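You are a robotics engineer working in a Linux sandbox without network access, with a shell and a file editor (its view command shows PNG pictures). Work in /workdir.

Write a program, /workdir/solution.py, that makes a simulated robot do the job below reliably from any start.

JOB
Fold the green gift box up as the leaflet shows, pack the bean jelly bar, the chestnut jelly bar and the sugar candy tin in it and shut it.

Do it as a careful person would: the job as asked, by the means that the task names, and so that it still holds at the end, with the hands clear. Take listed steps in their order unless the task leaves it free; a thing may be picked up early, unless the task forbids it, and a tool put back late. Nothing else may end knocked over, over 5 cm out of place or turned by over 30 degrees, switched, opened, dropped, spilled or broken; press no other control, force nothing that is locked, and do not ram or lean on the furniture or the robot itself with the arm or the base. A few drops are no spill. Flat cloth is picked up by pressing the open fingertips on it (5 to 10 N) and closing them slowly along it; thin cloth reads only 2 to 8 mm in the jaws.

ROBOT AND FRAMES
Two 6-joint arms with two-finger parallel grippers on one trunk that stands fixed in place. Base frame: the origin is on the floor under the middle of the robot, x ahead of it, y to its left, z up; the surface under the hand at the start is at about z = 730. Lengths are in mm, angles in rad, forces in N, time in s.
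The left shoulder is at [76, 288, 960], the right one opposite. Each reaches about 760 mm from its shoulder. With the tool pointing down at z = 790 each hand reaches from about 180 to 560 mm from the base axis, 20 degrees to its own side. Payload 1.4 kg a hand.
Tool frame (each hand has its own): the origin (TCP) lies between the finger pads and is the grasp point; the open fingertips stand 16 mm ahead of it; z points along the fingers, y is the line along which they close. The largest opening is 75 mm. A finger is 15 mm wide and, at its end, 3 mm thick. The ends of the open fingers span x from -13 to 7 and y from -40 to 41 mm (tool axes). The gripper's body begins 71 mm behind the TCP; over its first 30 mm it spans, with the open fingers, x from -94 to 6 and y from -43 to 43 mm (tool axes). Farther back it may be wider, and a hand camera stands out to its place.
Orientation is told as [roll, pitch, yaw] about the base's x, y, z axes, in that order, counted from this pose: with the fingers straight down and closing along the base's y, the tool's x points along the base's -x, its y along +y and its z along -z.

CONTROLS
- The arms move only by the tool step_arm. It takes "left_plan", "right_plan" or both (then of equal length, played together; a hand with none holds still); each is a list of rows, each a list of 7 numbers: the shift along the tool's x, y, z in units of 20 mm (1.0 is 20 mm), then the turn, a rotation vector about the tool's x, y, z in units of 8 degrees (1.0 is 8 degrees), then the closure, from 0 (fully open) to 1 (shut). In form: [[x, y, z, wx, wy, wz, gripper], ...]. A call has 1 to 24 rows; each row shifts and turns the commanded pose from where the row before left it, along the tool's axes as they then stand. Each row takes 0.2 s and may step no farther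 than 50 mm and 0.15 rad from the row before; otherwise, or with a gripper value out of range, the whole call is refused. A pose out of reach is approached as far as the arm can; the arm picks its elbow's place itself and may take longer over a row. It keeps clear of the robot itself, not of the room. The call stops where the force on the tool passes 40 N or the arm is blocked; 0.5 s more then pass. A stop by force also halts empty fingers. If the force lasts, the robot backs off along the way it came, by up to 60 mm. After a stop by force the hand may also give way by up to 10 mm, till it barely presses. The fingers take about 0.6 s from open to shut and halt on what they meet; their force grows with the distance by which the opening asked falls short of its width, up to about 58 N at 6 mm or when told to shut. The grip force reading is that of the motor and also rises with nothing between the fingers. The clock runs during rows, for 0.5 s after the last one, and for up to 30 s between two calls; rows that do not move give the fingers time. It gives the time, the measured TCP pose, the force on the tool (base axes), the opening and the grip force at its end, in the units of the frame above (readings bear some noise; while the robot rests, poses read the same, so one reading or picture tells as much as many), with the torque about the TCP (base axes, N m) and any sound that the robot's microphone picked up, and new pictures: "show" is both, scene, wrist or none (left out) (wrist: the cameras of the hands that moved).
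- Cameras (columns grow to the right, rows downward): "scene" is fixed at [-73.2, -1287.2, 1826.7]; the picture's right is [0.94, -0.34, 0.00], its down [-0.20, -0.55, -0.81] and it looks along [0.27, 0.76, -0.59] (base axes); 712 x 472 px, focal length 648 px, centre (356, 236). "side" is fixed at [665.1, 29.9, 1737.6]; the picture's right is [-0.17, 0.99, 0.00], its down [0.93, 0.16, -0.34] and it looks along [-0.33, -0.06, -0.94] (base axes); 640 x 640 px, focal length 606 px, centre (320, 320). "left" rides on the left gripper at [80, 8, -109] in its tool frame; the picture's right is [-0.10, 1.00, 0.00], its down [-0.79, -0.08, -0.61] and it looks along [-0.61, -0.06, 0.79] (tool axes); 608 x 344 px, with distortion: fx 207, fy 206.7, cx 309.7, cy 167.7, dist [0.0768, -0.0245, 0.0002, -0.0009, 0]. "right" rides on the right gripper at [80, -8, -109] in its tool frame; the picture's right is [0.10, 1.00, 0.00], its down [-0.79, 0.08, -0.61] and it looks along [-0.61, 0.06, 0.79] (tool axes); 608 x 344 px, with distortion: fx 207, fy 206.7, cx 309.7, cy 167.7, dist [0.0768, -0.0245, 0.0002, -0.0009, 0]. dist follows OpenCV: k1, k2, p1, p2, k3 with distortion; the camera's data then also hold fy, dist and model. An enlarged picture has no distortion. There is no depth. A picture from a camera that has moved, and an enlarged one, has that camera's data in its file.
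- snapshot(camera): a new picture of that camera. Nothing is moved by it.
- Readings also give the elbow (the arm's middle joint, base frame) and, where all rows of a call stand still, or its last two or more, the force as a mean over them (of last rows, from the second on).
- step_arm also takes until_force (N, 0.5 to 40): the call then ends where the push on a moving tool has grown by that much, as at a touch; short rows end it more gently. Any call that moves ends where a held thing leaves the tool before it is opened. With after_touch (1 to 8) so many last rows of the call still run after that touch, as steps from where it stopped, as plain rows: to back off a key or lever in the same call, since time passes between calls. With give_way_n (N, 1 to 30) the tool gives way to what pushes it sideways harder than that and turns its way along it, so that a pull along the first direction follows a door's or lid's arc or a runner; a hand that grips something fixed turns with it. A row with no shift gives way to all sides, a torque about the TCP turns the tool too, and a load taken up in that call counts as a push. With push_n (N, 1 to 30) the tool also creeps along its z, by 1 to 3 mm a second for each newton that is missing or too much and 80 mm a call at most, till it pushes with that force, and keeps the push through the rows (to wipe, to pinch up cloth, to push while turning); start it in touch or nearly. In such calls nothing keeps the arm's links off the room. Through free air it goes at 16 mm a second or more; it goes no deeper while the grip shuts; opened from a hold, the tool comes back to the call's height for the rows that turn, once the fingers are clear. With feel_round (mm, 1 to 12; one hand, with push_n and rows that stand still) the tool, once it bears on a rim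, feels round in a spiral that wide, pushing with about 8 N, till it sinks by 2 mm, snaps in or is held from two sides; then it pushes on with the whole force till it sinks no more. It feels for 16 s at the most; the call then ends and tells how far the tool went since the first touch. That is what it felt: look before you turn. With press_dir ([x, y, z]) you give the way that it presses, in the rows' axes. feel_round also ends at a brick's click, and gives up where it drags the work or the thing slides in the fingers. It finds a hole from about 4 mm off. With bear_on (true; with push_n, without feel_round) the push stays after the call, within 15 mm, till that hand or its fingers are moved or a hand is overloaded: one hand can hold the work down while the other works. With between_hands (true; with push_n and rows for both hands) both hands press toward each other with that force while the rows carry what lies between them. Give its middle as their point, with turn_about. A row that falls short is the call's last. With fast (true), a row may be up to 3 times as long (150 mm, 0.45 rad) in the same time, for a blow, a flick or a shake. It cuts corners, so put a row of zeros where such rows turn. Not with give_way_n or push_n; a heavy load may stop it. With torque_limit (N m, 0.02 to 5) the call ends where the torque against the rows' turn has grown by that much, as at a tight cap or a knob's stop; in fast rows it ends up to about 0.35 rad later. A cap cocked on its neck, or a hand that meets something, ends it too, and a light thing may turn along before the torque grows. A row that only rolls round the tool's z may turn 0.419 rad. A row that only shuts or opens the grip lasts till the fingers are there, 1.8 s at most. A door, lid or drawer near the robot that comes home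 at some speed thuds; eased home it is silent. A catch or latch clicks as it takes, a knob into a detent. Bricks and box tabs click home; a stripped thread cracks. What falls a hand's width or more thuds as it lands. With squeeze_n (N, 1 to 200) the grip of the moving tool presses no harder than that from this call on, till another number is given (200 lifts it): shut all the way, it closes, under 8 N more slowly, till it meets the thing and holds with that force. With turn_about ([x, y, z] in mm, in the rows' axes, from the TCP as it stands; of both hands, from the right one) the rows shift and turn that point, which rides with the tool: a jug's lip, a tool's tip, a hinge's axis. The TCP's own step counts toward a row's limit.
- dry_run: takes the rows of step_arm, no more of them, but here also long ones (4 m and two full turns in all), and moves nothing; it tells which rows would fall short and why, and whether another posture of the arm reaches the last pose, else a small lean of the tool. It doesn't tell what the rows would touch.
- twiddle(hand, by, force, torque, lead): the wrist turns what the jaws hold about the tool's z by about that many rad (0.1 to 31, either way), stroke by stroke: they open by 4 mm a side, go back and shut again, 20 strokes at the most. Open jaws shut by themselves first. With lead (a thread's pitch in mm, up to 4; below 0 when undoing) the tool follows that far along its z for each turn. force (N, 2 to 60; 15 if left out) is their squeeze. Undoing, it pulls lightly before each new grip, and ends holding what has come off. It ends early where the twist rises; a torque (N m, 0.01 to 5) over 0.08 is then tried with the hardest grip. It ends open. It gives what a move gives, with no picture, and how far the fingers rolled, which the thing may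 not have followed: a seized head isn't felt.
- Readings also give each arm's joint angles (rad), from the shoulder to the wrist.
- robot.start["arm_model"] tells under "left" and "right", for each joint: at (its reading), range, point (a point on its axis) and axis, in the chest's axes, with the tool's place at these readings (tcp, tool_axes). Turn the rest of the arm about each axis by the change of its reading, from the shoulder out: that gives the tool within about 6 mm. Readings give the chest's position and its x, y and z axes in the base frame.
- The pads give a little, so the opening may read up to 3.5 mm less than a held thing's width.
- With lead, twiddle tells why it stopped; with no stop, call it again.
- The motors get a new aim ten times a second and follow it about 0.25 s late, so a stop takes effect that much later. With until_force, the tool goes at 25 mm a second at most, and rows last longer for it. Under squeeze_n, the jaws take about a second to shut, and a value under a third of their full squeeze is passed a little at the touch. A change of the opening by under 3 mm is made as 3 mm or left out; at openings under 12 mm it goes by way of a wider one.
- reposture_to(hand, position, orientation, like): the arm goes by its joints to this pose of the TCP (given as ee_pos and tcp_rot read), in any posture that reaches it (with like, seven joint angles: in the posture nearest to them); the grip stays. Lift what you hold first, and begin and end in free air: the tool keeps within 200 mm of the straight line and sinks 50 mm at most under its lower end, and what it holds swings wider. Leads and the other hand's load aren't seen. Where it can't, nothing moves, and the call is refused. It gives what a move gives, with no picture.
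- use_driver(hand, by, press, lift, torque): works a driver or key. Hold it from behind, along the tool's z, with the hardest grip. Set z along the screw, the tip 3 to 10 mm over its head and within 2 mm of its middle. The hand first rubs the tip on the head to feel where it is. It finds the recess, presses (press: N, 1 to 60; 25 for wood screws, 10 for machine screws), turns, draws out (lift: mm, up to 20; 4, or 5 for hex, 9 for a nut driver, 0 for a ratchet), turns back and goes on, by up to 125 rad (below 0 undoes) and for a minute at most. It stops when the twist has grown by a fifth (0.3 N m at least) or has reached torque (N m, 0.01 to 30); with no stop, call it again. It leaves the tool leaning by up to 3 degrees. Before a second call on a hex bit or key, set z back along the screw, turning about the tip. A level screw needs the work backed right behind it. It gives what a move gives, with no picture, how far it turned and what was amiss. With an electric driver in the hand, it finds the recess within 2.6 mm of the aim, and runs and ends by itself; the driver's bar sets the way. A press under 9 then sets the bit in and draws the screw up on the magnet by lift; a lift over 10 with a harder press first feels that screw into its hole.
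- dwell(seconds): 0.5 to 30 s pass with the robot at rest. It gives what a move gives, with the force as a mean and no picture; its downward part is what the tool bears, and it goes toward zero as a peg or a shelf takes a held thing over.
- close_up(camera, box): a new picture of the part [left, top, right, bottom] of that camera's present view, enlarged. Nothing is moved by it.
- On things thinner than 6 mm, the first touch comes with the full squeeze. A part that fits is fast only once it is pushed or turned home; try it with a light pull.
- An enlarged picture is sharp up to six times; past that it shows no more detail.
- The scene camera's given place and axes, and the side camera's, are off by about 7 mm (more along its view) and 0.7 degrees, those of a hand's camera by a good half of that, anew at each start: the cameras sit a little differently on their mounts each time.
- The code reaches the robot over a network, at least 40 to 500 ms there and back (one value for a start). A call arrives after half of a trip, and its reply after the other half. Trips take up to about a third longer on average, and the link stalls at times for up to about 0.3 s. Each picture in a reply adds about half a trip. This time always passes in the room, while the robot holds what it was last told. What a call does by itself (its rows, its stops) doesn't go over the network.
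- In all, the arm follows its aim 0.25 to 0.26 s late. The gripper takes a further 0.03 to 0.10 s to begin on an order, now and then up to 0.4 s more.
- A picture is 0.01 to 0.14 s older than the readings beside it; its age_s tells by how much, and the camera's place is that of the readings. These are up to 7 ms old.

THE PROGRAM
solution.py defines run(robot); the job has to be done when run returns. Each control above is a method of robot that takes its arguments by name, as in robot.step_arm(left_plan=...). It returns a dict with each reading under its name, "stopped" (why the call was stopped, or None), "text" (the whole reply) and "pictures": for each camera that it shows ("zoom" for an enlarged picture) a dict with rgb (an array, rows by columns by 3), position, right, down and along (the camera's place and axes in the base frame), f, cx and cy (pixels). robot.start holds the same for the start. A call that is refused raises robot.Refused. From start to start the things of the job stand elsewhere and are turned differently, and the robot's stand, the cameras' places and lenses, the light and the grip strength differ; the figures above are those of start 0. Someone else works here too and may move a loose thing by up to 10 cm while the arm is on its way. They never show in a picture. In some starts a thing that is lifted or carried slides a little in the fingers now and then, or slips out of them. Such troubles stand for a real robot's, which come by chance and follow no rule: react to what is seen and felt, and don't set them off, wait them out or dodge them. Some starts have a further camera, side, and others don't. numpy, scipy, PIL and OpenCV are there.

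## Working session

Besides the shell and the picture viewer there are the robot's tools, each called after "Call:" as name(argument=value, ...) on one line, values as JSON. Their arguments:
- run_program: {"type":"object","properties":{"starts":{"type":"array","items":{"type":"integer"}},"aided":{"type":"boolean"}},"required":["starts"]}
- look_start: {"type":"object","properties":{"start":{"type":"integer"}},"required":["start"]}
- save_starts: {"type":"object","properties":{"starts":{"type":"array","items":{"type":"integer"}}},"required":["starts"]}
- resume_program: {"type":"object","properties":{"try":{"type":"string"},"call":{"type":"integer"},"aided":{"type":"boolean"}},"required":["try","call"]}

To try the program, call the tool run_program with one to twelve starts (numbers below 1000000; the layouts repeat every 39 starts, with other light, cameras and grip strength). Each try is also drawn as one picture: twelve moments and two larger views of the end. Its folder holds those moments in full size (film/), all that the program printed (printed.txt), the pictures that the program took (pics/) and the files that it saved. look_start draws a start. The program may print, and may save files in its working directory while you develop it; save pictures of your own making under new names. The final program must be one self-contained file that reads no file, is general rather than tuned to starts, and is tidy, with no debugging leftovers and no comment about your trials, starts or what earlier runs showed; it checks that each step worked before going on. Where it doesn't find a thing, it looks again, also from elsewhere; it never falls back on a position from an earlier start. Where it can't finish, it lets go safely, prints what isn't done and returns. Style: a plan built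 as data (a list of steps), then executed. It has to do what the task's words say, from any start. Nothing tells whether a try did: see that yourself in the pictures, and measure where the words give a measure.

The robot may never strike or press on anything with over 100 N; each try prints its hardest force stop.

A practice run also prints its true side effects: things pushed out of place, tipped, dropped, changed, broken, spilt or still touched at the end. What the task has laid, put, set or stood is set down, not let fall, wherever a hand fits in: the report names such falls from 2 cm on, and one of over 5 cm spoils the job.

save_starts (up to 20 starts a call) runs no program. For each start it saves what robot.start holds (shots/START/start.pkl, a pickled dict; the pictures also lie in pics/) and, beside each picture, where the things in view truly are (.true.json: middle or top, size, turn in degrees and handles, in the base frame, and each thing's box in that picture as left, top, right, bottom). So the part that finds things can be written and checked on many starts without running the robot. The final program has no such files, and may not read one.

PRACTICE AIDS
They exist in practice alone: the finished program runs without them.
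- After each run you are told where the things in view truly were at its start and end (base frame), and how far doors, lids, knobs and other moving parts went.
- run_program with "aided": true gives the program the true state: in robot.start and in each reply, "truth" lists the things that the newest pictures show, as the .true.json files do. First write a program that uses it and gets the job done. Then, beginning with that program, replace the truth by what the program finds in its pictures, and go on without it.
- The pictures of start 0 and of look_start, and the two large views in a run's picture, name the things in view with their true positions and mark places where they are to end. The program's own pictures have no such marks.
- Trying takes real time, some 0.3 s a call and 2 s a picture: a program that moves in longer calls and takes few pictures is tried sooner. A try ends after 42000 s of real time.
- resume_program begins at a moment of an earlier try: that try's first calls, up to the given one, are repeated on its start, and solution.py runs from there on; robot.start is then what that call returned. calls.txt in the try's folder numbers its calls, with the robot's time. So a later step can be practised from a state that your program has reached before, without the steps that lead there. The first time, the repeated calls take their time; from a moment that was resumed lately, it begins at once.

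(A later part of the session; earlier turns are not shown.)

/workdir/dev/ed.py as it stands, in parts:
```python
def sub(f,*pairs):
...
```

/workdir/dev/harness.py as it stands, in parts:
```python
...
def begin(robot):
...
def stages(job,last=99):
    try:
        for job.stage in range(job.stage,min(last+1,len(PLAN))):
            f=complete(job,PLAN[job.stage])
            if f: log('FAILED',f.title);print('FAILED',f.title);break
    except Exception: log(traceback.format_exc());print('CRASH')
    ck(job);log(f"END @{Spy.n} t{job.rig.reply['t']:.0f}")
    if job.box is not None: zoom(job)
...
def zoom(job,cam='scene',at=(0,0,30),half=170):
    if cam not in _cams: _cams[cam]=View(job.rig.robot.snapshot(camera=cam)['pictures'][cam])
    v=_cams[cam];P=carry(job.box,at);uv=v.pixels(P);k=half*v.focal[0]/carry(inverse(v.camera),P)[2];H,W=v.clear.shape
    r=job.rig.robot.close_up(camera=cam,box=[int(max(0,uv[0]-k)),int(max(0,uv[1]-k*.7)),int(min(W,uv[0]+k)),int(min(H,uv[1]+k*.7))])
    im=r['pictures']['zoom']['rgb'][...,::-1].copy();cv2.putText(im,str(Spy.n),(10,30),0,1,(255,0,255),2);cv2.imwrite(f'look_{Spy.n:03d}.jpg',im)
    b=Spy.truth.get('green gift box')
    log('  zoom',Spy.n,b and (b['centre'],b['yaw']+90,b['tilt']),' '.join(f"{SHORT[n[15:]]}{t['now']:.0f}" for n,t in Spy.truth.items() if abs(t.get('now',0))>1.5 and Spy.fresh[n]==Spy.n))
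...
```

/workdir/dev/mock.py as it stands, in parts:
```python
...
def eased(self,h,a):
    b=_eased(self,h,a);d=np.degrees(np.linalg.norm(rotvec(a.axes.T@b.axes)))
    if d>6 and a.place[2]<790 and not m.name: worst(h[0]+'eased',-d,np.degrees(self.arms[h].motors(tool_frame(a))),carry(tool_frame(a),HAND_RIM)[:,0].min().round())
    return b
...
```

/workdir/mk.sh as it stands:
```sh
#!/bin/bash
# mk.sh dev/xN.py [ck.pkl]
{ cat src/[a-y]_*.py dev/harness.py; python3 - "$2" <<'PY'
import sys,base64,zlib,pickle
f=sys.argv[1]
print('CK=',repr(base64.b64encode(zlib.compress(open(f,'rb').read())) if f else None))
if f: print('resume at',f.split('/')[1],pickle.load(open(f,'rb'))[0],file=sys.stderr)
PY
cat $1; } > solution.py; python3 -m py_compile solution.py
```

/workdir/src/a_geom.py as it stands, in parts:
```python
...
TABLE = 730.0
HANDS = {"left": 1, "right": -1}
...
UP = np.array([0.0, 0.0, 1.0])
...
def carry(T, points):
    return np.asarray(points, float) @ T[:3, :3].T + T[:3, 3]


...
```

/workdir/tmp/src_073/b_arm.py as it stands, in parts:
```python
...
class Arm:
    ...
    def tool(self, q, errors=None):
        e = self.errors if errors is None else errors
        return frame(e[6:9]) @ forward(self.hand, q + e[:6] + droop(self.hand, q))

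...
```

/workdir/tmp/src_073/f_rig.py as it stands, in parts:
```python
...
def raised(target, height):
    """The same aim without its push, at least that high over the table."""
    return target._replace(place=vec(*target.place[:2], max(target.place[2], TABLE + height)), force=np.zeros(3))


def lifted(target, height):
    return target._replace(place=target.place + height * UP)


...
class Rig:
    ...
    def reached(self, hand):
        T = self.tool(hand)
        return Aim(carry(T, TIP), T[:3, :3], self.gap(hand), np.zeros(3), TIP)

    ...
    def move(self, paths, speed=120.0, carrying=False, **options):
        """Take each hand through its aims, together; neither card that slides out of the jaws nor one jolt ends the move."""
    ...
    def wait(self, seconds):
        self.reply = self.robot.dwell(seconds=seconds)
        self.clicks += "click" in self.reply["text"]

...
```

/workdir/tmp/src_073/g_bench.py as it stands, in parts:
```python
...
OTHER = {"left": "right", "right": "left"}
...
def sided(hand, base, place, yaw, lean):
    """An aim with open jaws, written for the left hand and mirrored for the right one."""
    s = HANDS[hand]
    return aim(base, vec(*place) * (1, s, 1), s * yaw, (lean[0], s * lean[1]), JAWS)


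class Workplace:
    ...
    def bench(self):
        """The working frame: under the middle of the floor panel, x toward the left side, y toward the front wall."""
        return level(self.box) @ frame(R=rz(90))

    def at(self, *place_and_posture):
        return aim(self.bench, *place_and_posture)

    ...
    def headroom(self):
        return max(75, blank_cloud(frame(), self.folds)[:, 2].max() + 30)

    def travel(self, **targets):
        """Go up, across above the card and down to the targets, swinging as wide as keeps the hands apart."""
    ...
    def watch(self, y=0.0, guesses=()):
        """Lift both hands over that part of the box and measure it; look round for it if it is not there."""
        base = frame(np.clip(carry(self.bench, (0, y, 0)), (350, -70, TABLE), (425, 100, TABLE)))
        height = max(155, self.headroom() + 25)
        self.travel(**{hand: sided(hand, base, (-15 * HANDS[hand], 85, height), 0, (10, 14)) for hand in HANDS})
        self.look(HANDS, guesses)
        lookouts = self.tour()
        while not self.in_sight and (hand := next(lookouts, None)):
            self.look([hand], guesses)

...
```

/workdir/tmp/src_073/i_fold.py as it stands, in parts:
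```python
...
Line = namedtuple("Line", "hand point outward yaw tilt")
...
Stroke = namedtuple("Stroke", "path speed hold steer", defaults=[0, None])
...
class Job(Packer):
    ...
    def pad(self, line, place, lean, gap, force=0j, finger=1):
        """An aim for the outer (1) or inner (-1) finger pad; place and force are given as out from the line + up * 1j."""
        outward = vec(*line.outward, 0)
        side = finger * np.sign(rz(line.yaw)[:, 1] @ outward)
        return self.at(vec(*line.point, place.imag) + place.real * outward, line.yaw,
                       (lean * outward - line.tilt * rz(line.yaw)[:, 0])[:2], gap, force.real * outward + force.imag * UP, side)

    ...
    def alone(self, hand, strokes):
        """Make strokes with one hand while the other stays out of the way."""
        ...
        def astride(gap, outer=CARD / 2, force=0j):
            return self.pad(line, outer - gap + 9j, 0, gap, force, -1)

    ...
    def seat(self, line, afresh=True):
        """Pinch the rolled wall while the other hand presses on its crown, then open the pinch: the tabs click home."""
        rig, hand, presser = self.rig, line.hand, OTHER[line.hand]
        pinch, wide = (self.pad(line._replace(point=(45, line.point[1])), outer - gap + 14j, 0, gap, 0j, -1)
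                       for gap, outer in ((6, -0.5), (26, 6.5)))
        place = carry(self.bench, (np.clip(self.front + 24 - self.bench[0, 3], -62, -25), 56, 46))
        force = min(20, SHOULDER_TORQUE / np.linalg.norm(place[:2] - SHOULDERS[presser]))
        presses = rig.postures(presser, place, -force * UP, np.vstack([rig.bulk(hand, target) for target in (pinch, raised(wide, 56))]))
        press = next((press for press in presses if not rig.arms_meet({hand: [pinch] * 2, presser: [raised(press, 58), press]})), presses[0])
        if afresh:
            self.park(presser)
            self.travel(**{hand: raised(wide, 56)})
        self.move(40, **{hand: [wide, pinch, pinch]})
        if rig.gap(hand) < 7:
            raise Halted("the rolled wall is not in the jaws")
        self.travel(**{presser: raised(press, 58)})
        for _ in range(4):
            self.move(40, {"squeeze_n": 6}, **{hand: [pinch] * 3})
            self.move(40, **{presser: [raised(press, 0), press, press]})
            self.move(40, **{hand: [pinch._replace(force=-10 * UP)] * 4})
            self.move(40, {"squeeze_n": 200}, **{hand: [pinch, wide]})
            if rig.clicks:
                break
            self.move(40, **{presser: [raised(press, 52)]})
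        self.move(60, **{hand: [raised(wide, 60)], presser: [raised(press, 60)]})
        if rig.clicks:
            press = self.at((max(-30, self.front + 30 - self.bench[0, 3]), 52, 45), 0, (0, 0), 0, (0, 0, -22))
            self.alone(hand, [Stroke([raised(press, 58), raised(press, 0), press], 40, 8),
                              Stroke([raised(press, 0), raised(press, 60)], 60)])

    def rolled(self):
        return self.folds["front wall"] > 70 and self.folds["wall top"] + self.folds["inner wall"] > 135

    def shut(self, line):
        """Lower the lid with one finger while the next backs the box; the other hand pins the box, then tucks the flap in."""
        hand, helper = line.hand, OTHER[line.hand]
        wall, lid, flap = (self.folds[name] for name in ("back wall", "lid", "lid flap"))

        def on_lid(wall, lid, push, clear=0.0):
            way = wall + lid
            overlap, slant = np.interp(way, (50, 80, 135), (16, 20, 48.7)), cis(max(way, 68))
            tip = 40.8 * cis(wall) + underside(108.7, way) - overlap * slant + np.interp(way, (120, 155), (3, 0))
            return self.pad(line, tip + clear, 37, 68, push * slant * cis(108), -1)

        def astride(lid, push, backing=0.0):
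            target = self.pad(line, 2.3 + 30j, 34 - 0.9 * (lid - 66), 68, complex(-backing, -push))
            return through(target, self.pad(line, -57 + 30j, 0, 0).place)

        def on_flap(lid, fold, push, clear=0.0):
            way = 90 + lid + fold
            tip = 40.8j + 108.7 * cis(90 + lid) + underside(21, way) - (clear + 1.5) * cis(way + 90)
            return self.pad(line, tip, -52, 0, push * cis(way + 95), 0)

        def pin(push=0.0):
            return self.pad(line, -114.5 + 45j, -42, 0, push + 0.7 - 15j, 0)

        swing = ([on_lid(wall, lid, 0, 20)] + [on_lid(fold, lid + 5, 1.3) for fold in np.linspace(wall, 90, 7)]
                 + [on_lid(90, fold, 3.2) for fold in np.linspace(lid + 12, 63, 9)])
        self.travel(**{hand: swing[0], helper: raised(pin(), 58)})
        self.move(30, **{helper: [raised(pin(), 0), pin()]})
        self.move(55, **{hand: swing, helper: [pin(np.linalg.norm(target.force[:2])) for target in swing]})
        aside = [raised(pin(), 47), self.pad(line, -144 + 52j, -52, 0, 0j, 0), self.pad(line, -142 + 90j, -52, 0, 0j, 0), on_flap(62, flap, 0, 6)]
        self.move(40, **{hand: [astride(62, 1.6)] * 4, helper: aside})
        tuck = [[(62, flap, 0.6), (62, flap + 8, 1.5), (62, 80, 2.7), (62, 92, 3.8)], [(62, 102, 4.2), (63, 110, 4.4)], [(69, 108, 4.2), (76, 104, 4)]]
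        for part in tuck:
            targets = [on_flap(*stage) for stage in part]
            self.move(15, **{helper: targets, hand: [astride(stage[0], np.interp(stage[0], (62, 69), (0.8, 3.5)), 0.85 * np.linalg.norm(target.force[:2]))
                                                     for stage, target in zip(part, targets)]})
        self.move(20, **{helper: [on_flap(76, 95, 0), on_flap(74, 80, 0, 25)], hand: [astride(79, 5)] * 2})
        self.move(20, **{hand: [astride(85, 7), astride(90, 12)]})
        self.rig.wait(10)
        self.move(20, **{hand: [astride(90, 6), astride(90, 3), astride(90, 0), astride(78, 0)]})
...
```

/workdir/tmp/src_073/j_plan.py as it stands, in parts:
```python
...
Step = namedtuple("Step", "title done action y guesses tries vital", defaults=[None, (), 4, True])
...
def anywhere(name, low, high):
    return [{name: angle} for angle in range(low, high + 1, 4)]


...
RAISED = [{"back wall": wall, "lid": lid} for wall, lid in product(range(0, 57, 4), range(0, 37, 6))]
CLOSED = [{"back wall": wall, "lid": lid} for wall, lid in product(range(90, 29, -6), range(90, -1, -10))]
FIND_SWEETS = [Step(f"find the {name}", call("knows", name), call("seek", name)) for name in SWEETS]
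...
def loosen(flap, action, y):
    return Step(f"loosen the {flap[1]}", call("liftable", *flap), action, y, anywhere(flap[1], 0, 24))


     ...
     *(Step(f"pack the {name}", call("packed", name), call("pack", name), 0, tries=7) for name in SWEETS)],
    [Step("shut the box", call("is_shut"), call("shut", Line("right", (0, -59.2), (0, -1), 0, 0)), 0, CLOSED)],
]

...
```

```bash
cd /workdir; for s in 073_start2 073_start4 073_start16 073_start9 073_start10 073_start5; do echo "== $s"; grep -B3 -A9 "heard" runs/$s/log.txt | grep -v "^  sweet" | cut -c1-170 | sed -E 's/^ +//' | head -13; done
```

```text
== 073_start2
. 237 l at [-39.  -0.   7.] aim [-40.  -0.   9.] f[0. 0. 0.] F[-1. -1. -0.] g27
. 238 l at [-51.  45.  12.] aim [-53.  45.  14.] f[0. 0. 0.] F[2. 1. 1.] g9
. 240 l at [-52.  45.  12.] aim [-53.  45.  14.] f[0. 0. 0.] F[1. 1. 0.] g9
!! 241 heard: click, click
. 241 r at [-55. -62.  41.] aim [-56. -62.  46.] f[  0.   0. -14.] F[-1. -1. 14.] g0
. 242 l at [-52.  45.   9.] aim [-53.  45.  14.] f[  0.   0. -10.] F[ 0.  0. 11.] g9
. 243 l at [-39.  45.  13.] aim [-40.  45.  14.] f[0. 0. 0.] F[-1.  0.  0.] g24
. 244 l at [-39.  45.  56.] aim [-40.  45.  60.] f[0. 0. 0.] F[-0. -0. -0.] g24 | r at [-58. -62.  61.] aim [-56. -62.  60.] f[0. 0. 0.] F[-1. -1. -0.] g0
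. 247 l at [-53. -31.  42.] aim [-52. -30.  45.] f[  0.   0. -22.] F[ 1. -0. 25.] g0
. 249 l at [-51. -31.  57.] aim [-52. -30.  60.] f[0. 0. 0.] F[-0.  1.  0.] g0
look 252 640/78 [353.  74.] -74 d[6. 4.]0 t0 FW90 WT50(80) IW50(98) LS90 LFE88 LBE93 RS90 RFE85(90) RBE90
> lay the box within reach @252 t647
. 255 l at [-22. -84.  16.] aim [-20. -82.  20.] f[0. 0. 0.] F[0. 1. 2.] g2
== 073_start4
. 274 l at [-50.  45.  12.] aim [-53.  45.  14.] f[0. 0. 0.] F[ 1. -1. -0.] g9
. 275 r at [-56. -68.  41.] aim [-56. -62.  46.] f[  0.   0. -13.] F[-3.  1. 12.] g0
. 276 l at [-50.  46.  10.] aim [-53.  45.  14.] f[  0.   0. -10.] F[ 1.  2. 10.] g9
!! 277 heard: click, click
. 277 l at [-37.  45.  13.] aim [-40.  45.  14.] f[0. 0. 0.] F[ 0. -1.  1.] g25
. 278 l at [-36.  45.  58.] aim [-40.  45.  60.] f[0. 0. 0.] F[-2. -3. -1.] g25 | r at [-58. -62.  63.] aim [-56. -62.  60.] f[0. 0. 0.] F[-1.  1. -0.] g0
. 281 l at [-51. -31.  42.] aim [-52. -30.  45.] f[  0.   0. -22.] F[ 0. -0. 24.] g0
. 283 l at [-49. -31.  57.] aim [-52. -30.  60.] f[0. 0. 0.] F[-1. -1.  0.] g0
look 286 585/55 [392.  69.] -77 d[-9. -1.]0 t0 FW89 WT49(80) IW49(99) LS89 LFE88 LBE92 RS89 RFE87(90) RBE93
> lay the box within reach @286 t870
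. 289 l at [-19. -83.  17.] aim [-20. -82.  20.] f[0. 0. 0.] F[-1.  0.  0.] g2
. 291 l at [-69. -35.  18.] aim [-70. -35.  20.] f[0. 0. 0.] F[-2. -4.  0.] g2
. 293 l at [-67. -33.  59.] aim [-70. -35.  60.] f[0. 0. 0.] F[-0.  0. -1.] g30
== 073_start16
. 233 l at [-52.  45.  18.] aim [-53.  45.  14.] f[0. 0. 0.] F[1. 1. 1.] g9
. 234 r at [-51. -66.  42.] aim [-56. -62.  46.] f[  0.   0. -17.] F[ 1. -1. 19.] g0
. 235 l at [-53.  45.  15.] aim [-53.  45.  14.] f[  0.   0. -10.] F[-1. -0. 10.] g9
!! 236 heard: click, click
. 236 l at [-40.  44.  18.] aim [-40.  45.  14.] f[0. 0. 0.] F[-4. -3.  1.] g25
. 237 l at [-39.  46.  63.] aim [-40.  45.  60.] f[0. 0. 0.] F[1. 1. 0.] g25 | r at [-55. -60.  62.] aim [-56. -62.  60.] f[0. 0. 0.] F[-0.  1. -1.] g0
. 240 l at [-56. -32.  40.] aim [-52. -30.  45.] f[  0.   0. -22.] F[ 3.  1. 22.] g0
. 242 l at [-52. -31.  63.] aim [-52. -30.  60.] f[0. 0. 0.] F[ 0. -0. -0.] g0
look 245 650/91 [375. -40.] -75 d[-11.   2.]1 t0 FW91 WT50(86) IW49(93) LID3(0) LS90 LFE84(90) LBE91 LW-3 RS89 RFE96(90) RBE91 RW3
> lay the box within reach @245 t659
. 248 l at [-23. -83.  22.] aim [-20. -82.  20.] f[0. 0. 0.] F[-1. -0.  1.] g2
. 250 l at [-176.   10.   23.] aim [-173.   11.   20.] f[0. 0. 0.] F[-1. -3. -0.] g2
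. 252 l at [-174.   12.   63.] aim [-173.   11.   60.] f[0. 0. 0.] F[ 0. -0. -1.] g30
== 073_start9
. 254 l at [-54.  45.  14.] aim [-53.  45.  14.] f[0. 0. 0.] F[-2. -2. -1.] g9
. 255 r at [-57. -69.  40.] aim [-56. -62.  46.] f[ -0.   0. -15.] F[-2. -1. 15.] g0
. 256 l at [-54.  45.  12.] aim [-53.  45.  14.] f[ -0.   0. -10.] F[ 3.  2. 11.] g9
!! 257 heard: click, click
. 257 l at [-40.  45.  15.] aim [-40.  45.  14.] f[0. 0. 0.] F[-1. -1. -0.] g25
. 258 l at [-40.  45.  60.] aim [-40.  45.  60.] f[0. 0. 0.] F[-1. -0. -0.] g25 | r at [-57. -61.  60.] aim [-56. -62.  60.] f[0. 0. 0.] F[-1.  0. -1.] g0
. 262 l at [-53. -31.  42.] aim [-52. -30.  45.] f[ -0.   0. -22.] F[ 1. -0. 21.] g0
. 264 l at [-51. -31.  59.] aim [-52. -30.  60.] f[0. 0. 0.] F[-1. -0. -1.] g0
look 267 635/127 [378.   7.] -74 d[-16.  -4.]0 t0 FW90 WT50(91) IW50(88) LS91 LFE86(90) LBE92 RS90 RFE84(90) RBE90 RW3
> lay the box within reach @267 t711
. 270 l at [-22. -83.  18.] aim [-20. -82.  20.] f[0. 0. 0.] F[0. 0. 1.] g3
. 272 l at [-131.   -4.   20.] aim [-129.   -4.   20.] f[0. 0. 0.] F[ 0. -1.  0.] g3
. 274 l at [-128.   -2.   59.] aim [-129.   -4.   60.] f[0. 0. 0.] F[ 1. -0. -0.] g30
== 073_start10
. 307 r at [-58. -36.  53.] aim [-56. -36.  52.] f[0. 0. 0.] F[ 1. -0. -2.] g0
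. 308 l at [-52.  45.  12.] aim [-53.  45.  14.] f[0. 0. 0.] F[ 0. -1.  0.] g9
. 309 r at [-53. -38.  39.] aim [-56. -36.  46.] f[  0.   0. -12.] F[-1. -0. 13.] g0
!! 310 heard: click, click
. 310 l at [-52.  45.   9.] aim [-53.  45.  14.] f[  0.   0. -10.] F[-1. -3. 11.] g9
. 311 l at [-38.  47.  14.] aim [-40.  45.  14.] f[0. 0. 0.] F[-1. -2.  0.] g25
. 312 l at [-38.  45.  57.] aim [-40.  45.  60.] f[0. 0. 0.] F[ 0.  1. -1.] g25 | r at [-58. -36.  61.] aim [-56. -36.  60.] f[0. 0. 0.] F[-0.  1. -0.] g0
. 316 l at [-52. -30.  43.] aim [-52. -30.  45.] f[  0.   0. -22.] F[ 1.  0. 24.] g0
. 318 l at [-51. -31.  59.] aim [-52. -30.  60.] f[0. 0. 0.] F[ 0.  2. -0.] g0
look 321 521/71 [417.  77.] -79 d[ 9. -1.]1 t0 FW89 WT49(90) IW50(89) LS90 LFE87 LBE88 RS89 RFE111(90) RBE96
> lay the box within reach @321 t793
. 324 l at [-21. -83.  18.] aim [-20. -82.  20.] f[0. 0. 0.] F[ 1. -0.  0.] g2
. 326 l at [-64. -56.  21.] aim [-64. -57.  20.] f[0. 0. 0.] F[-0.  0. -0.] g2
== 073_start5
. 249 l at [-53.  45.  13.] aim [-53.  45.  14.] f[0. 0. 0.] F[-1. -2.  0.] g9
. 250 r at [-54. -61.  44.] aim [-56. -62.  46.] f[  0.   0. -13.] F[-1. -0. 17.] g0
. 251 l at [-53.  46.  10.] aim [-53.  45.  14.] f[  0.   0. -10.] F[-0.  0.  9.] g9
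!! 252 heard: click, click
. 252 l at [-40.  45.  15.] aim [-40.  45.  14.] f[0. 0. 0.] F[-1. -1.  1.] g25
. 253 l at [-39.  46.  59.] aim [-40.  45.  60.] f[0. 0. 0.] F[1. 1. 1.] g25 | r at [-58. -60.  60.] aim [-56. -62.  60.] f[0. 0. 0.] F[-0. -1. -1.] g0
. 257 l at [-53. -31.  42.] aim [-52. -30.  45.] f[  0.   0. -22.] F[ 1.  0. 22.] g0
. 259 l at [-51. -30.  60.] aim [-52. -30.  60.] f[0. 0. 0.] F[-1. -0. -1.] g0
look 262 617/78 [391.  77.] -73 d[ 1. -2.]0 t0 FW89 WT49(93) IW49(86) LS91 LFE85(90) LBE91 RS92 RFE85(90) RBE93
> lay the box within reach @262 t678
. 265 l at [-22. -83.  20.] aim [-20. -82.  20.] f[0. 0. 0.] F[-1. -0.  1.] g2
. 267 l at [-66. -31.  20.] aim [-65. -30.  20.] f[0. 0. 0.] F[-1. -1.  1.] g2
. 269 l at [-64. -30.  60.] aim [-65. -30.  60.] f[0. 0. 0.] F[1. 0. 0.] g30
```

```bash
cd /workdir; python3 - <<'E'
exec(open('dev/ed.py').read())
sub('g','''(350, -70, TABLE), (425, 100, TABLE)))
        height = max(155, self.headroom() + 25)
        self.travel(**{hand: sided(hand, base, (-15 * HANDS[hand], 85, height), 0, (10, 14)) for hand in HANDS})
''','''(360, -70, TABLE), (420, 60, TABLE)))
        height = max(155, self.headroom() + 10)
        self.travel(left=sided("left", base, (-38, 95, height), 0, (10, 14)), right=sided("right", base, (10, 80, height), 0, (10, 14)))
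''')
sub('i',('        self.move(60, **{hand: [raised(wide, 60)], presser','    def rolled'),'''        if rig.clicks:
            homes = {hand: rig.eased(hand, self.at((45, 52, 45), 0, (0, 0), 0, -22 * UP)), presser: press._replace(place=place - 2 * self.bench[:3, 1])}
            self.move(60, **{hand: [raised(wide, 55), raised(homes[hand], 55)], presser: [raised(press, 52), raised(homes[presser], 52)]})
            self.move(40, **{hand: [raised(home, 0), home] for hand, home in homes.items()})
            rig.wait(6)
        self.move(60, **{hand: [raised(target, 0), raised(target, 60)] for hand, target in rig.aims.items()})

''',
('        tuck = [[(62, flap',None),'''        firm = np.interp(flap, (52, 75), (5, 3.9))
        for part in ([(62, flap, 0.6), (62, flap + 8, 1.5), (62, 80, 0.6 * firm), (62, 92, 0.85 * firm)],
                     [(62, 102, 0.95 * firm)], [(63, 110, firm)], [(69, 108, 0.95 * firm), (76, 104, 0.9 * firm)]):
            trim = np.clip((rig.aims[helper].place - rig.reached(helper).place)[2], -9, 5)
            targets = [lifted(on_flap(*stage), trim) for stage in part]
            self.move(15, **{helper: targets, hand: [astride(stage[0], np.interp(stage[0], (62, 69), (0.8, 3.5)), 0.85 * np.linalg.norm(target.force[:2]))
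                                                     for stage, target in zip(part, targets)]})
        self.move(20, **{helper: [on_flap(76, 95, 0), on_flap(74, 80, 0, 25)], hand: [astride(79, 4)] * 2})
        for push in (5, 6, 7, 8):
            if not 46 < lid_height() < 56:
                break
            self.move(20, **{hand: [astride(74 + push, push)]})
        if lid_height() < 50:
            rig.wait(10)
        self.move(20, **{hand: [astride(79, 2), astride(79, 0), astride(70, 0)]})
        self.move(40, **{hand: [self.pad(line, 8 + 75j, 20, 68), self.pad(line, 130 + 110j, 20, 68)]})

    def level_lid(self, hand):
        """Press the lid down with one finger till the other rests on the front wall."""
        press = self.at((0, 48.5, 45), 0, (0, 0), 11, -7 * UP)
        self.alone(hand, [Stroke([raised(press, 90), raised(press, 0), press], 30, 30), Stroke([raised(press, 0), raised(press, 70)], 20)])

    def lowered(self, least):
        return self.folds["back wall"] + self.folds["lid"] > least


''',
'''        hand, helper = line.hand, OTHER[line.hand]
''','''        rig, hand, helper = self.rig, line.hand, OTHER[line.hand]
''',
'''        swing = ([on_lid(wall, lid, 0, 20)]''','''        def lid_height():
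            return carry(rig.tool(hand), swing[0].point)[2] - TABLE

        swing = ([on_lid(wall, lid, 0, 20)]''',
'''        self.move(30, **{helper: [raised(pin(), 0), pin()]})
''','''        self.folds.update({"back wall": 50, "lid": 45})  # as the lid will stand if it springs back
        self.move(30, **{helper: [raised(pin(), 0), pin()]})
''')
sub('j','''    [Step("shut the box", call("is_shut"), call("shut", Line("right", (0, -59.2), (0, -1), 0, 0)), 0, CLOSED)],
''','''    [Step("shut the box", call("lowered", 164), call("shut", Line("right", (0, -59.2), (0, -1), 0, 0)), 0, CLOSED),
     Step("press the lid home", call("lowered", 174), call("level_lid", "left"), 0, CLOSED, 2)],
''',
'''action, y, anywhere(flap[1], 0, 24))''','''action, y, anywhere(flap[1], 0, 24), vital=False)''',
'product(range(90, 29, -6), range(90, -1, -10))','product(range(88, 29, -6), range(94, -1, -7))')
E
grep -n "raised(pin(), 47)" -B8 -A3 src/i_fold.py | head -30; ls runs/073_start{2,4,16}/ck_* | tr '\n' ' ' | sed 's/runs\/073_//g; s/.pkl//g'; ./s.py 073_start2 205 255 | cut -c1-100; ./s.py 073_start4 240 290 | cut -c1-100
cat > dev/e1.py <<'E'
ZOOMS=('shut','press')
def run(robot):
    job=begin(robot);stages(job)
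    job.rig.wait(20);zoom(job)
E
./mk.sh dev/e1.py runs/073_start16/ck_408.pkl; python3 dev/mock.py 16 2>&1 | tail -20 | cut -c1-200
```

```text
298-            return carry(rig.tool(hand), swing[0].point)[2] - TABLE
299-
300-        swing = ([on_lid(wall, lid, 0, 20)] + [on_lid(fold, lid + 5, 1.3) for fold in np.linspace(wall, 90, 7)]
301-                 + [on_lid(90, fold, 3.2) for fold in np.linspace(lid + 12, 63, 9)])
302-        self.travel(**{hand: swing[0], helper: raised(pin(), 58)})
303-        self.folds.update({"back wall": 50, "lid": 45})  # as the lid will stand if it springs back
304-        self.move(30, **{helper: [raised(pin(), 0), pin()]})
305-        self.move(55, **{hand: swing, helper: [pin(np.linalg.norm(target.force[:2])) for target in swing]})
306:        aside = [raised(pin(), 47), self.pad(line, -144 + 52j, -52, 0, 0j, 0), self.pad(line, -142 + 90j, -52, 0, 0j, 0), on_flap(62, flap, 0, 6)]
307-        self.move(40, **{hand: [astride(62, 1.6)] * 4, helper: aside})
308-        firm = np.interp(flap, (52, 75), (5, 3.9))
309-        for part in ([(62, flap, 0.6), (62, flap + 8, 1.5), (62, 80, 0.6 * firm), (62, 92, 0.85 * firm)],
start16/ck_000 start16/ck_026 start16/ck_036 start16/ck_046 start16/ck_057 start16/ck_065 start16/ck_073 start16/ck_081 start16/ck_090 start16/ck_099 start16/ck_119 start16/ck_130 start16/ck_155 start16/ck_165 start16/ck_175 start16/ck_185 start16/ck_195 start16/ck_208 start16/ck_221 start16/ck_245 start16/ck_255 start16/ck_264 start16/ck_277 start16/ck_292 start16/ck_308 start16/ck_321 start16/ck_334 start16/ck_344 start16/ck_357 start16/ck_374 start16/ck_391 start16/ck_408 start16/ck_435 start2/ck_000 start2/ck_026 start2/ck_036 start2/ck_046 start2/ck_057 start2/ck_065 start2/ck_073 start2/ck_081 start2/ck_090 start2/ck_100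 start2/ck_125 start2/ck_138 start2/ck_163 start2/ck_173 start2/ck_183 start2/ck_193 start2/ck_203 start2/ck_217 start2/ck_226 start2/ck_252 start2/ck_262 start2/ck_271 start2/ck_284 start2/ck_300 start2/ck_316 start2/ck_328 start2/ck_341 start2/ck_356 start2/ck_366 start2/ck_382 start2/ck_399 start2/ck_415 start2/ck_432 start2/ck_459 start4/ck_000 start4/ck_026 start4/ck_037 start4/ck_046 start4/ck_059 start4/ck_070 start4/ck_079 start4/ck_087 start4/ck_096 start4/ck_106 start4/ck_115 start4/ck_124 start4/ck_133 start4/ck_141 start4/ck_165 start4/ck_175 start4/ck_200 start4/ck_210 start4/ck_220 start4/ck_230 start4/ck_240 start4/ck_253 start4/ck_262 start4/ck_286 start4/ck_296 start4/ck_305 start4/ck_318 start4/ck_332 start4/ck_346 start4/ck_361 start4/ck_374 start4/ck_387 start4/ck_403 start4/ck_420 start4/ck_436 start4/ck_453 start4/ck_480 start4/ck_505 073_start2 
fold left side @217 |226 801/78 [355 81] -75 LS84
roll front wall in @226 !! 233 stopped in row 9 (left hand): the held thing left the tool !! 241 hea
lay @252 |262 560/91 [415 91] -103 WT90(80) IW90(98) RFE90
073_start4 
loosen front wall @240 |253 740/80 [392 76] -78 FW11
fold left side @253 |262 726/92 [392 77] -78 LS85
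roll front wall in @262 !! 277 heard: click, click |286 585/55 [392 69] -77 FW89 WT49(80) IW49(99) L
lay @286 |296 561/117 [416 92] -103 WT90(80) IW90(99)
== 16 front 158.0 stations [array([386., -54.]), array([418.,  92.]), array([398.,  70.])]
set the bean jelly bar t23 cpu3 {mv: (l [241 302] -31 [ 15 24 -34] 54 > [290 305  0] [-0 28 0] 46 h 14)}
set the sugar candy ti t45 cpu2 {mv: (r [ 350 -218] 16 [ -0  0 -14] 71 > [426  0  3] [-0 0 0] 63 h 15)}
set the sugar candy ti t73 cpu1 {lleaf: (12) mv: (l [428  0] 0 [-0 0 0] 71 > [394 296  0] [-0 0 0] 63 h 15)}
loosen the right side  t144 cpu1 {leased: (-15 [-38 85 14 83 -8 -39] npfloat64(4420))}
fold the right front e t289 cpu1 {leased: (-10 [-53 29 125 21  5 111] npfloat64(1700))}
fold the left back ear t320 cpu1 {reased: (-10 [23 86 14 84 -3 -9] npfloat64(4240))}
pack the bean jelly ba t763 cpu2 {mv: (l [293 305] 0 [-0 0 0] 54 > [424 49  3] [-0 0 5] 37 h 56)}
pack the chestnut jell t796 cpu2 {mv: (l [401 359] 9 [-0 0 9] 54 > [421 88  3] [-0 0 5] 37 h 56) lleaf: (11)}
pack the sugar candy t t826 cpu2 {mv: (l [396 296] 0 [-0 0 0] 71 > [356 62  3] [-0 0 5] 63 h 56)}
t 878resume at 073_start16 408
```

```bash
cd /workdir; ./mk.sh dev/e1.py; python3 -m pyflakes solution.py 2>&1 | head
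```

```text
python3.13: No module named pyflakes
```

Call:
run_program(starts=[16,4,0,1], aided=true)

```text
start 16: the program ran to its end; ended at 682 s after 316 calls; force stops 0; side effects: none; picture: runs/074_start16/film.png
truly, at the start (base frame, mm): green gift box middle [322.0, 27.0, 731.0], turned -109.0 degrees; bean jelly bar middle [241.0, 302.0, 739.0], turned 149.0 degrees; green gift box inside top [324.0, 26.0, 733.0], turned -109.0 degrees; chestnut jelly bar middle [401.0, 359.0, 739.0], turned -171.0 degrees; sugar candy tin middle [350.0, -218.0, 739.0], turned 16.0 degrees; green gift box right side middle [290.0, -70.0, 731.0], turned to 0.0 degrees (shut 90.0, open 0.0); green gift box right front ear middle [213.0, -44.0, 731.0], turned to -0.0 degrees (shut 90.0, open 0.0); green gift box front wall middle [247.0, 52.0, 731.0], turned to -0.0 degrees (shut 90.0, open 0.0); green gift box right back ear middle [365.0, -95.0, 731.0], turned to 0.0 degrees (shut 90.0, open 0.0); green gift box wall top middle [224.0, 60.0, 731.0], turned to -0.0 degrees (shut 90.0, open 0.0); green gift box left front ear middle [278.0, 149.0, 731.0], turned to -0.0 degrees (shut 90.0, open 0.0); green gift box inner wall middle [202.0, 67.0, 731.0], turned to 0.0 degrees (shut 90.0, open 0.0); green gift box back wall middle [398.0, 1.0, 731.0], turned to -0.0 degrees (shut 90.0, open 0.0); green gift box left side middle [355.0, 123.0, 731.0], turned to 0.0 degrees (shut 90.0, open 0.0); green gift box right lid wing middle [441.0, -111.0, 731.0], turned to 0.0 degrees (shut 90.0, open 0.0); green gift box lid middle [469.0, -23.0, 731.0], turned to -0.0 degrees (shut 90.0, open 0.0)
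truly, at the end (base frame, mm): green gift box middle [396.0, -32.0, 732.0], turned -164.0 degrees; bean jelly bar middle [311.0, 299.0, 739.0], turned -180.0 degrees; green gift box inside top [396.0, -33.0, 733.0], turned -164.0 degrees; chestnut jelly bar middle [401.0, 359.0, 739.0], turned -171.0 degrees; sugar candy tin middle [307.0, 371.0, 739.0], turned 2.0 degrees; green gift box back wall middle [418.0, -108.0, 732.0], turned to 0.0 degrees (shut 90.0, open 0.0); green gift box wall top middle [367.0, 68.0, 732.0], turned to -0.0 degrees (shut 90.0, open 0.0); green gift box front wall middle [374.0, 45.0, 732.0], turned to 0.2 degrees (shut 90.0, open 0.0); green gift box inner wall middle [360.0, 90.0, 732.0], turned to 0.0 degrees (shut 90.0, open 0.0); green gift box left back ear middle [500.0, -84.0, 752.0], turned to -1.3 degrees (shut 90.0, open 0.0); green gift box left front ear middle [455.0, 70.0, 752.0], turned to -1.2 degrees (shut 90.0, open 0.0); green gift box lid middle [439.0, -180.0, 732.0], turned to -0.0 degrees (shut 90.0, open 0.0); green gift box right front ear middle [275.0, 18.0, 732.0], turned to 0.1 degrees (shut 90.0, open 0.0); green gift box right back ear middle [320.0, -136.0, 732.0], turned to 0.4 degrees (shut 90.0, open 0.0); green gift box left side middle [477.0, -8.0, 752.0], turned to 81.0 degrees (shut 90.0, open 0.0); green gift box right lid wing middle [351.0, -208.0, 732.0], turned to 0.1 degrees (shut 90.0, open 0.0)
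truly, parts that move: green gift box right side turns from 90 (shut) to 0 (open) degrees: 0 at the start, -0.4 to 6.4 on the way, 0 at the end; green gift box right front ear turns from 90 (shut) to 0 (open) degrees: -0 at the start, -0 to 0.1 on the way, 0.1 at the end; green gift box front wall turns from 90 (shut) to 0 (open) degrees: -0 at the start, -0 to 2 on the way, 0.2 at the end; green gift box right back ear turns from 90 (shut) to 0 (open) degrees: 0 at the start, 0 to 0.4 on the way, 0.4 at the end; green gift box wall top turns from 90 (shut) to 0 (open) degrees: -0 at the start, -0 to -0 on the way, -0 at the end; green gift box left front ear turns from 90 (shut) to 0 (open) degrees: -0 at the start, -4 to 0.6 on the way, -1.2 at the end; green gift box inner wall turns from 90 (shut) to 0 (open) degrees: 0 at the start, 0 to 0 on the way, 0 at the end; green gift box back wall turns from 90 (shut) to 0 (open) degrees: -0 at the start, -0 to 11.4 on the way, 0 at the end
FAILED fold the right side

start 4: the program ran to its end; ended at 1427 s after 508 calls; force stops 0; side effects: none; picture: runs/074_start4/film.png
truly, at the start (base frame, mm): green gift box middle [463.0, -90.0, 731.0], turned 168.0 degrees; bean jelly bar middle [300.0, 18.0, 739.0], turned 117.0 degrees; green gift box inside top [462.0, -92.0, 733.0], turned 168.0 degrees; chestnut jelly bar middle [417.0, 242.0, 739.0], turned -51.0 degrees; sugar candy tin middle [275.0, -147.0, 739.0], turned 42.0 degrees; green gift box right back ear middle [346.0, -146.0, 731.0], turned to 0.0 degrees (shut 90.0, open 0.0); green gift box right side middle [363.0, -69.0, 731.0], turned to 0.0 degrees (shut 90.0, open 0.0); green gift box right lid wing middle [340.0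, -225.0, 731.0], turned to 0.0 degrees (shut 90.0, open 0.0); green gift box right front ear middle [380.0, 10.0, 731.0], turned to -0.0 degrees (shut 90.0, open 0.0); green gift box back wall middle [446.0, -168.0, 731.0], turned to -0.0 degrees (shut 90.0, open 0.0); green gift box lid middle [430.0, -241.0, 731.0], turned to -0.0 degrees (shut 90.0, open 0.0); green gift box inner wall middle [489.0, 34.0, 731.0], turned to 0.0 degrees (shut 90.0, open 0.0); green gift box front wall middle [479.0, -12.0, 731.0], turned to -0.0 degrees (shut 90.0, open 0.0); green gift box wall top middle [484.0, 11.0, 731.0], turned to -0.0 degrees (shut 90.0, open 0.0); green gift box lid flap middle [416.0, -310.0, 731.0], turned to 0.0 degrees (shut 90.0, open 0.0); green gift box left back ear middle [546.0, -189.0, 731.0], turned to 0.0 degrees (shut 90.0, open 0.0)
truly, at the end (base frame, mm): green gift box middle [424.0, 104.0, 731.0], turned 169.0 degrees; bean jelly bar middle [445.0, 77.0, 742.0], turned 169.0 degrees; green gift box inside top [424.0, 102.0, 733.0], turned 169.0 degrees; chestnut jelly bar middle [454.0, 116.0, 742.0], turned -11.0 degrees; sugar candy tin middle [383.0, 109.0, 742.0], turned 86.0 degrees; green gift box wall top middle [434.0, 159.0, 772.0], turned to 92.6 degrees (shut 90.0, open 0.0); green gift box lid middle [423.0, 97.0, 769.0], turned to 96.2 degrees (shut 90.0, open 0.0); green gift box right front ear middle [380.0, 169.0, 752.0], turned to 89.5 degrees (shut 90.0, open 0.0); green gift box inner wall middle [434.0, 155.0, 752.0], turned to 86.4 degrees (shut 90.0, open 0.0); green gift box front wall middle [435.0, 162.0, 752.0], turned to 89.3 degrees (shut 90.0, open 0.0); green gift box lid flap middle [433.0, 150.0,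 750.0], turned to 83.2 degrees (shut 90.0, open 0.0); green gift box right lid wing middle [349.0, 112.0, 754.0], turned to 95.2 degrees (shut 90.0, open 0.0); green gift box right side middle [344.0, 119.0, 752.0], turned to 89.8 degrees (shut 90.0, open 0.0); green gift box left back ear middle [471.0, 38.0, 752.0], turned to 89.3 degrees (shut 90.0, open 0.0); green gift box back wall middle [413.0, 44.0, 752.0], turned to 87.2 degrees (shut 90.0, open 0.0); green gift box left front ear middle [489.0, 148.0, 752.0], turned to 89.5 degrees (shut 90.0, open 0.0)
truly, parts that move: green gift box right back ear turns from 90 (shut) to 0 (open) degrees: 0 at the start, -22.1 to 155.7 on the way, 89.3 at the end; green gift box right side turns from 90 (shut) to 0 (open) degrees: 0 at the start, 0 to 143.8 on the way, 89.8 at the end; green gift box right lid wing turns from 90 (shut) to 0 (open) degrees: 0 at the start, -0.1 to 160.9 on the way, 95.2 at the end; green gift box right front ear turns from 90 (shut) to 0 (open) degrees: -0 at the start, -22.1 to 148.4 on the way, 89.5 at the end; green gift box back wall turns from 90 (shut) to 0 (open) degrees: -0 at the start, -1.9 to 90.6 on the way, 87.2 at the end; green gift box lid turns from 90 (shut) to 0 (open) degrees: -0 at the start, -1.9 to 96.2 on the way, 96.2 at the end; green gift box inner wall turns from 90 (shut) to 0 (open) degrees: 0 at the start, -0.1 to 109.1 on the way, 86.4 at the end; green gift box front wall turns from 90 (shut) to 0 (open) degrees: -0 at the start, -0.1 to 90.6 on the way, 89.3 at the end

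start 0: the program ran to its end; ended at 1373 s after 519 calls; force stops 0; side effects: none; picture: runs/074_start0/film.png
truly, at the start (base frame, mm): green gift box middle [442.0, -143.0, 731.0], turned -87.0 degrees; bean jelly bar middle [308.0, 119.0, 739.0], turned 151.0 degrees; green gift box inside top [444.0, -143.0, 733.0], turned -87.0 degrees; chestnut jelly bar middle [394.0, 86.0, 739.0], turned -92.0 degrees; sugar candy tin middle [454.0, -329.0, 739.0], turned -21.0 degrees; green gift box left front ear middle [356.0, -45.0, 731.0], turned to -0.0 degrees (shut 90.0, open 0.0); green gift box inner wall middle [315.0, -150.0, 731.0], turned to 0.0 degrees (shut 90.0, open 0.0); green gift box wall top middle [339.0, -148.0, 731.0], turned to -0.0 degrees (shut 90.0, open 0.0); green gift box left side middle [437.0, -41.0, 731.0], turned to 0.0 degrees (shut 90.0, open 0.0); green gift box front wall middle [363.0, -147.0, 731.0], turned to -0.0 degrees (shut 90.0, open 0.0); green gift box right front ear middle [367.0, -249.0, 731.0], turned to -0.0 degrees (shut 90.0, open 0.0); green gift box left back ear middle [516.0, -37.0, 731.0], turned to 0.0 degrees (shut 90.0, open 0.0); green gift box right side middle [448.0, -245.0, 731.0], turned to 0.0 degrees (shut 90.0, open 0.0); green gift box back wall middle [522.0, -139.0, 731.0], turned to -0.0 degrees (shut 90.0, open 0.0); green gift box left lid wing middle [594.0, -43.0, 731.0], turned to 0.0 degrees (shut 90.0, open 0.0); green gift box right back ear middle [527.0, -241.0, 731.0], turned to 0.0 degrees (shut 90.0, open 0.0)
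truly, at the end (base frame, mm): green gift box middle [404.0, 102.0, 731.0], turned 167.0 degrees; bean jelly bar middle [424.0, 74.0, 742.0], turned 166.0 degrees; green gift box inside top [403.0, 100.0, 733.0], turned 167.0 degrees; chestnut jelly bar middle [434.0, 113.0, 742.0], turned -13.0 degrees; sugar candy tin middle [364.0, 107.0, 742.0], turned -64.0 degrees; green gift box wall top middle [416.0, 156.0, 773.0], turned to 88.2 degrees (shut 90.0, open 0.0); green gift box lid middle [402.0, 95.0, 771.0], turned to 94.8 degrees (shut 90.0, open 0.0); green gift box right front ear middle [362.0, 169.0, 752.0], turned to 89.5 degrees (shut 90.0, open 0.0); green gift box right lid wing middle [330.0, 114.0, 756.0], turned to 100.4 degrees (shut 90.0, open 0.0); green gift box lid flap middle [415.0, 148.0, 753.0], turned to 84.6 degrees (shut 90.0, open 0.0); green gift box inner wall middle [416.0, 153.0, 753.0], turned to 90.8 degrees (shut 90.0, open 0.0); green gift box front wall middle [417.0, 160.0, 752.0], turned to 89.3 degrees (shut 90.0, open 0.0); green gift box right side middle [324.0, 120.0, 752.0], turned to 89.4 degrees (shut 90.0, open 0.0); green gift box back wall middle [390.0, 43.0, 752.0], turned to 87.1 degrees (shut 90.0, open 0.0); green gift box left back ear middle [448.0, 34.0, 752.0], turned to 89.3 degrees (shut 90.0, open 0.0); green gift box right back ear middle [334.0, 60.0, 752.0], turned to 89.3 degrees (shut 90.0, open 0.0)
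truly, parts that move: green gift box left front ear turns from 90 (shut) to 0 (open) degrees: -0 at the start, -16.8 to 150.8 on the way, 89.5 at the end; green gift box inner wall turns from 90 (shut) to 0 (open) degrees: 0 at the start, 0 to 110.3 on the way, 90.8 at the end; green gift box wall top turns from 90 (shut) to 0 (open) degrees: -0 at the start, -0.1 to 96.9 on the way, 88.2 at the end; green gift box left side turns from 90 (shut) to 0 (open) degrees: 0 at the start, 0 to 141.9 on the way, 89.4 at the end; green gift box front wall turns from 90 (shut) to 0 (open) degrees: -0 at the start, -0 to 90.7 on the way, 89.3 at the end; green gift box right front ear turns from 90 (shut) to 0 (open) degrees: -0 at the start, -27.4 to 145.2 on the way, 89.5 at the end; green gift box left back ear turns from 90 (shut) to 0 (open) degrees: 0 at the start, -16.8 to 150 on the way, 89.3 at the end; green gift box right side turns from 90 (shut) to 0 (open) degrees: 0 at the start, 0 to 145.7 on the way, 89.4 at the end

start 1: the program ran to its end; ended at 1319 s after 530 calls; force stops 0; side effects: none; picture: runs/074_start1/film.png
truly, at the start (base frame, mm): green gift box middle [349.0, 48.0, 731.0], turned -92.0 degrees; bean jelly bar middle [313.0, 372.0, 739.0], turned -154.0 degrees; green gift box inside top [351.0, 48.0, 733.0], turned -92.0 degrees; chestnut jelly bar middle [470.0, 312.0, 739.0], turned 45.0 degrees; sugar candy tin middle [371.0, -162.0, 739.0], turned -66.0 degrees; green gift box right front ear middle [265.0, -51.0, 731.0], turned to -0.0 degrees (shut 90.0, open 0.0); green gift box front wall middle [269.0, 51.0, 731.0], turned to -0.0 degrees (shut 90.0, open 0.0); green gift box right side middle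 [346.0, -54.0, 731.0], turned to 0.0 degrees (shut 90.0, open 0.0); green gift box wall top middle [245.0, 51.0, 731.0], turned to -0.0 degrees (shut 90.0, open 0.0); green gift box inner wall middle [222.0, 52.0, 731.0], turned to 0.0 degrees (shut 90.0, open 0.0); green gift box right back ear middle [425.0, -55.0, 731.0], turned to 0.0 degrees (shut 90.0, open 0.0); green gift box back wall middle [429.0, 46.0, 731.0], turned to -0.0 degrees (shut 90.0, open 0.0); green gift box left front ear middle [270.0, 153.0, 731.0], turned to -0.0 degrees (shut 90.0, open 0.0); green gift box left side middle [352.0, 151.0, 731.0], turned to 0.0 degrees (shut 90.0, open 0.0); green gift box left back ear middle [431.0, 148.0, 731.0], turned to 0.0 degrees (shut 90.0, open 0.0); green gift box right lid wing middle [503.0, -48.0, 731.0], turned to 0.0 degrees (shut 90.0, open 0.0)
truly, at the end (base frame, mm): green gift box middle [422.0, 100.0, 731.0], turned 167.0 degrees; bean jelly bar middle [441.0, 72.0, 742.0], turned 166.0 degrees; green gift box inside top [421.0, 99.0, 733.0], turned 167.0 degrees; green gift box wall top middle [435.0, 155.0, 773.0], turned to 90.5 degrees (shut 90.0, open 0.0); green gift box lid middle [420.0, 93.0, 771.0], turned to 94.2 degrees (shut 90.0, open 0.0); green gift box right front ear middle [380.0, 168.0, 752.0], turned to 89.5 degrees (shut 90.0, open 0.0); green gift box lid flap middle [433.0, 147.0, 754.0], turned to 85.2 degrees (shut 90.0, open 0.0); green gift box right lid wing middle [348.0, 113.0, 757.0], turned to 98.3 degrees (shut 90.0, open 0.0); green gift box inner wall middle [434.0, 151.0, 752.0], turned to 88.5 degrees (shut 90.0, open 0.0); green gift box front wall middle [436.0, 158.0, 752.0], turned to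 89.3 degrees (shut 90.0, open 0.0); green gift box right side middle [342.0, 119.0, 752.0], turned to 89.4 degrees (shut 90.0, open 0.0); green gift box left back ear middle [466.0, 32.0, 752.0], turned to 89.3 degrees (shut 90.0, open 0.0); green gift box back wall middle [408.0, 42.0, 752.0], turned to 87.0 degrees (shut 90.0, open 0.0); green gift box left front ear middle [489.0, 142.0, 752.0], turned to 89.5 degrees (shut 90.0, open 0.0); green gift box right back ear middle [352.0, 60.0, 752.0], turned to 89.3 degrees (shut 90.0, open 0.0); green gift box left lid wing middle [495.0, 78.0, 756.0], turned to 90.2 degrees (shut 90.0, open 0.0)
truly, parts that move: green gift box right front ear turns from 90 (shut) to 0 (open) degrees: -0 at the start, -22.7 to 146.4 on the way, 89.5 at the end; green gift box front wall turns from 90 (shut) to 0 (open) degrees: -0 at the start, -0 to 90.6 on the way, 89.3 at the end; green gift box right side turns from 90 (shut) to 0 (open) degrees: 0 at the start, -0.1 to 144 on the way, 89.4 at the end; green gift box wall top turns from 90 (shut) to 0 (open) degrees: -0 at the start, -0 to 97.2 on the way, 90.5 at the end; green gift box inner wall turns from 90 (shut) to 0 (open) degrees: 0 at the start, 0 to 101 on the way, 88.5 at the end; green gift box right back ear turns from 90 (shut) to 0 (open) degrees: 0 at the start, -22.7 to 158.9 on the way, 89.3 at the end; green gift box back wall turns from 90 (shut) to 0 (open) degrees: -0 at the start, -0.7 to 90.7 on the way, 87 at the end; green gift box left front ear turns from 90 (shut) to 0 (open) degrees: -0 at the start, -14.5 to 148.6 on the way, 89.5 at the end
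```

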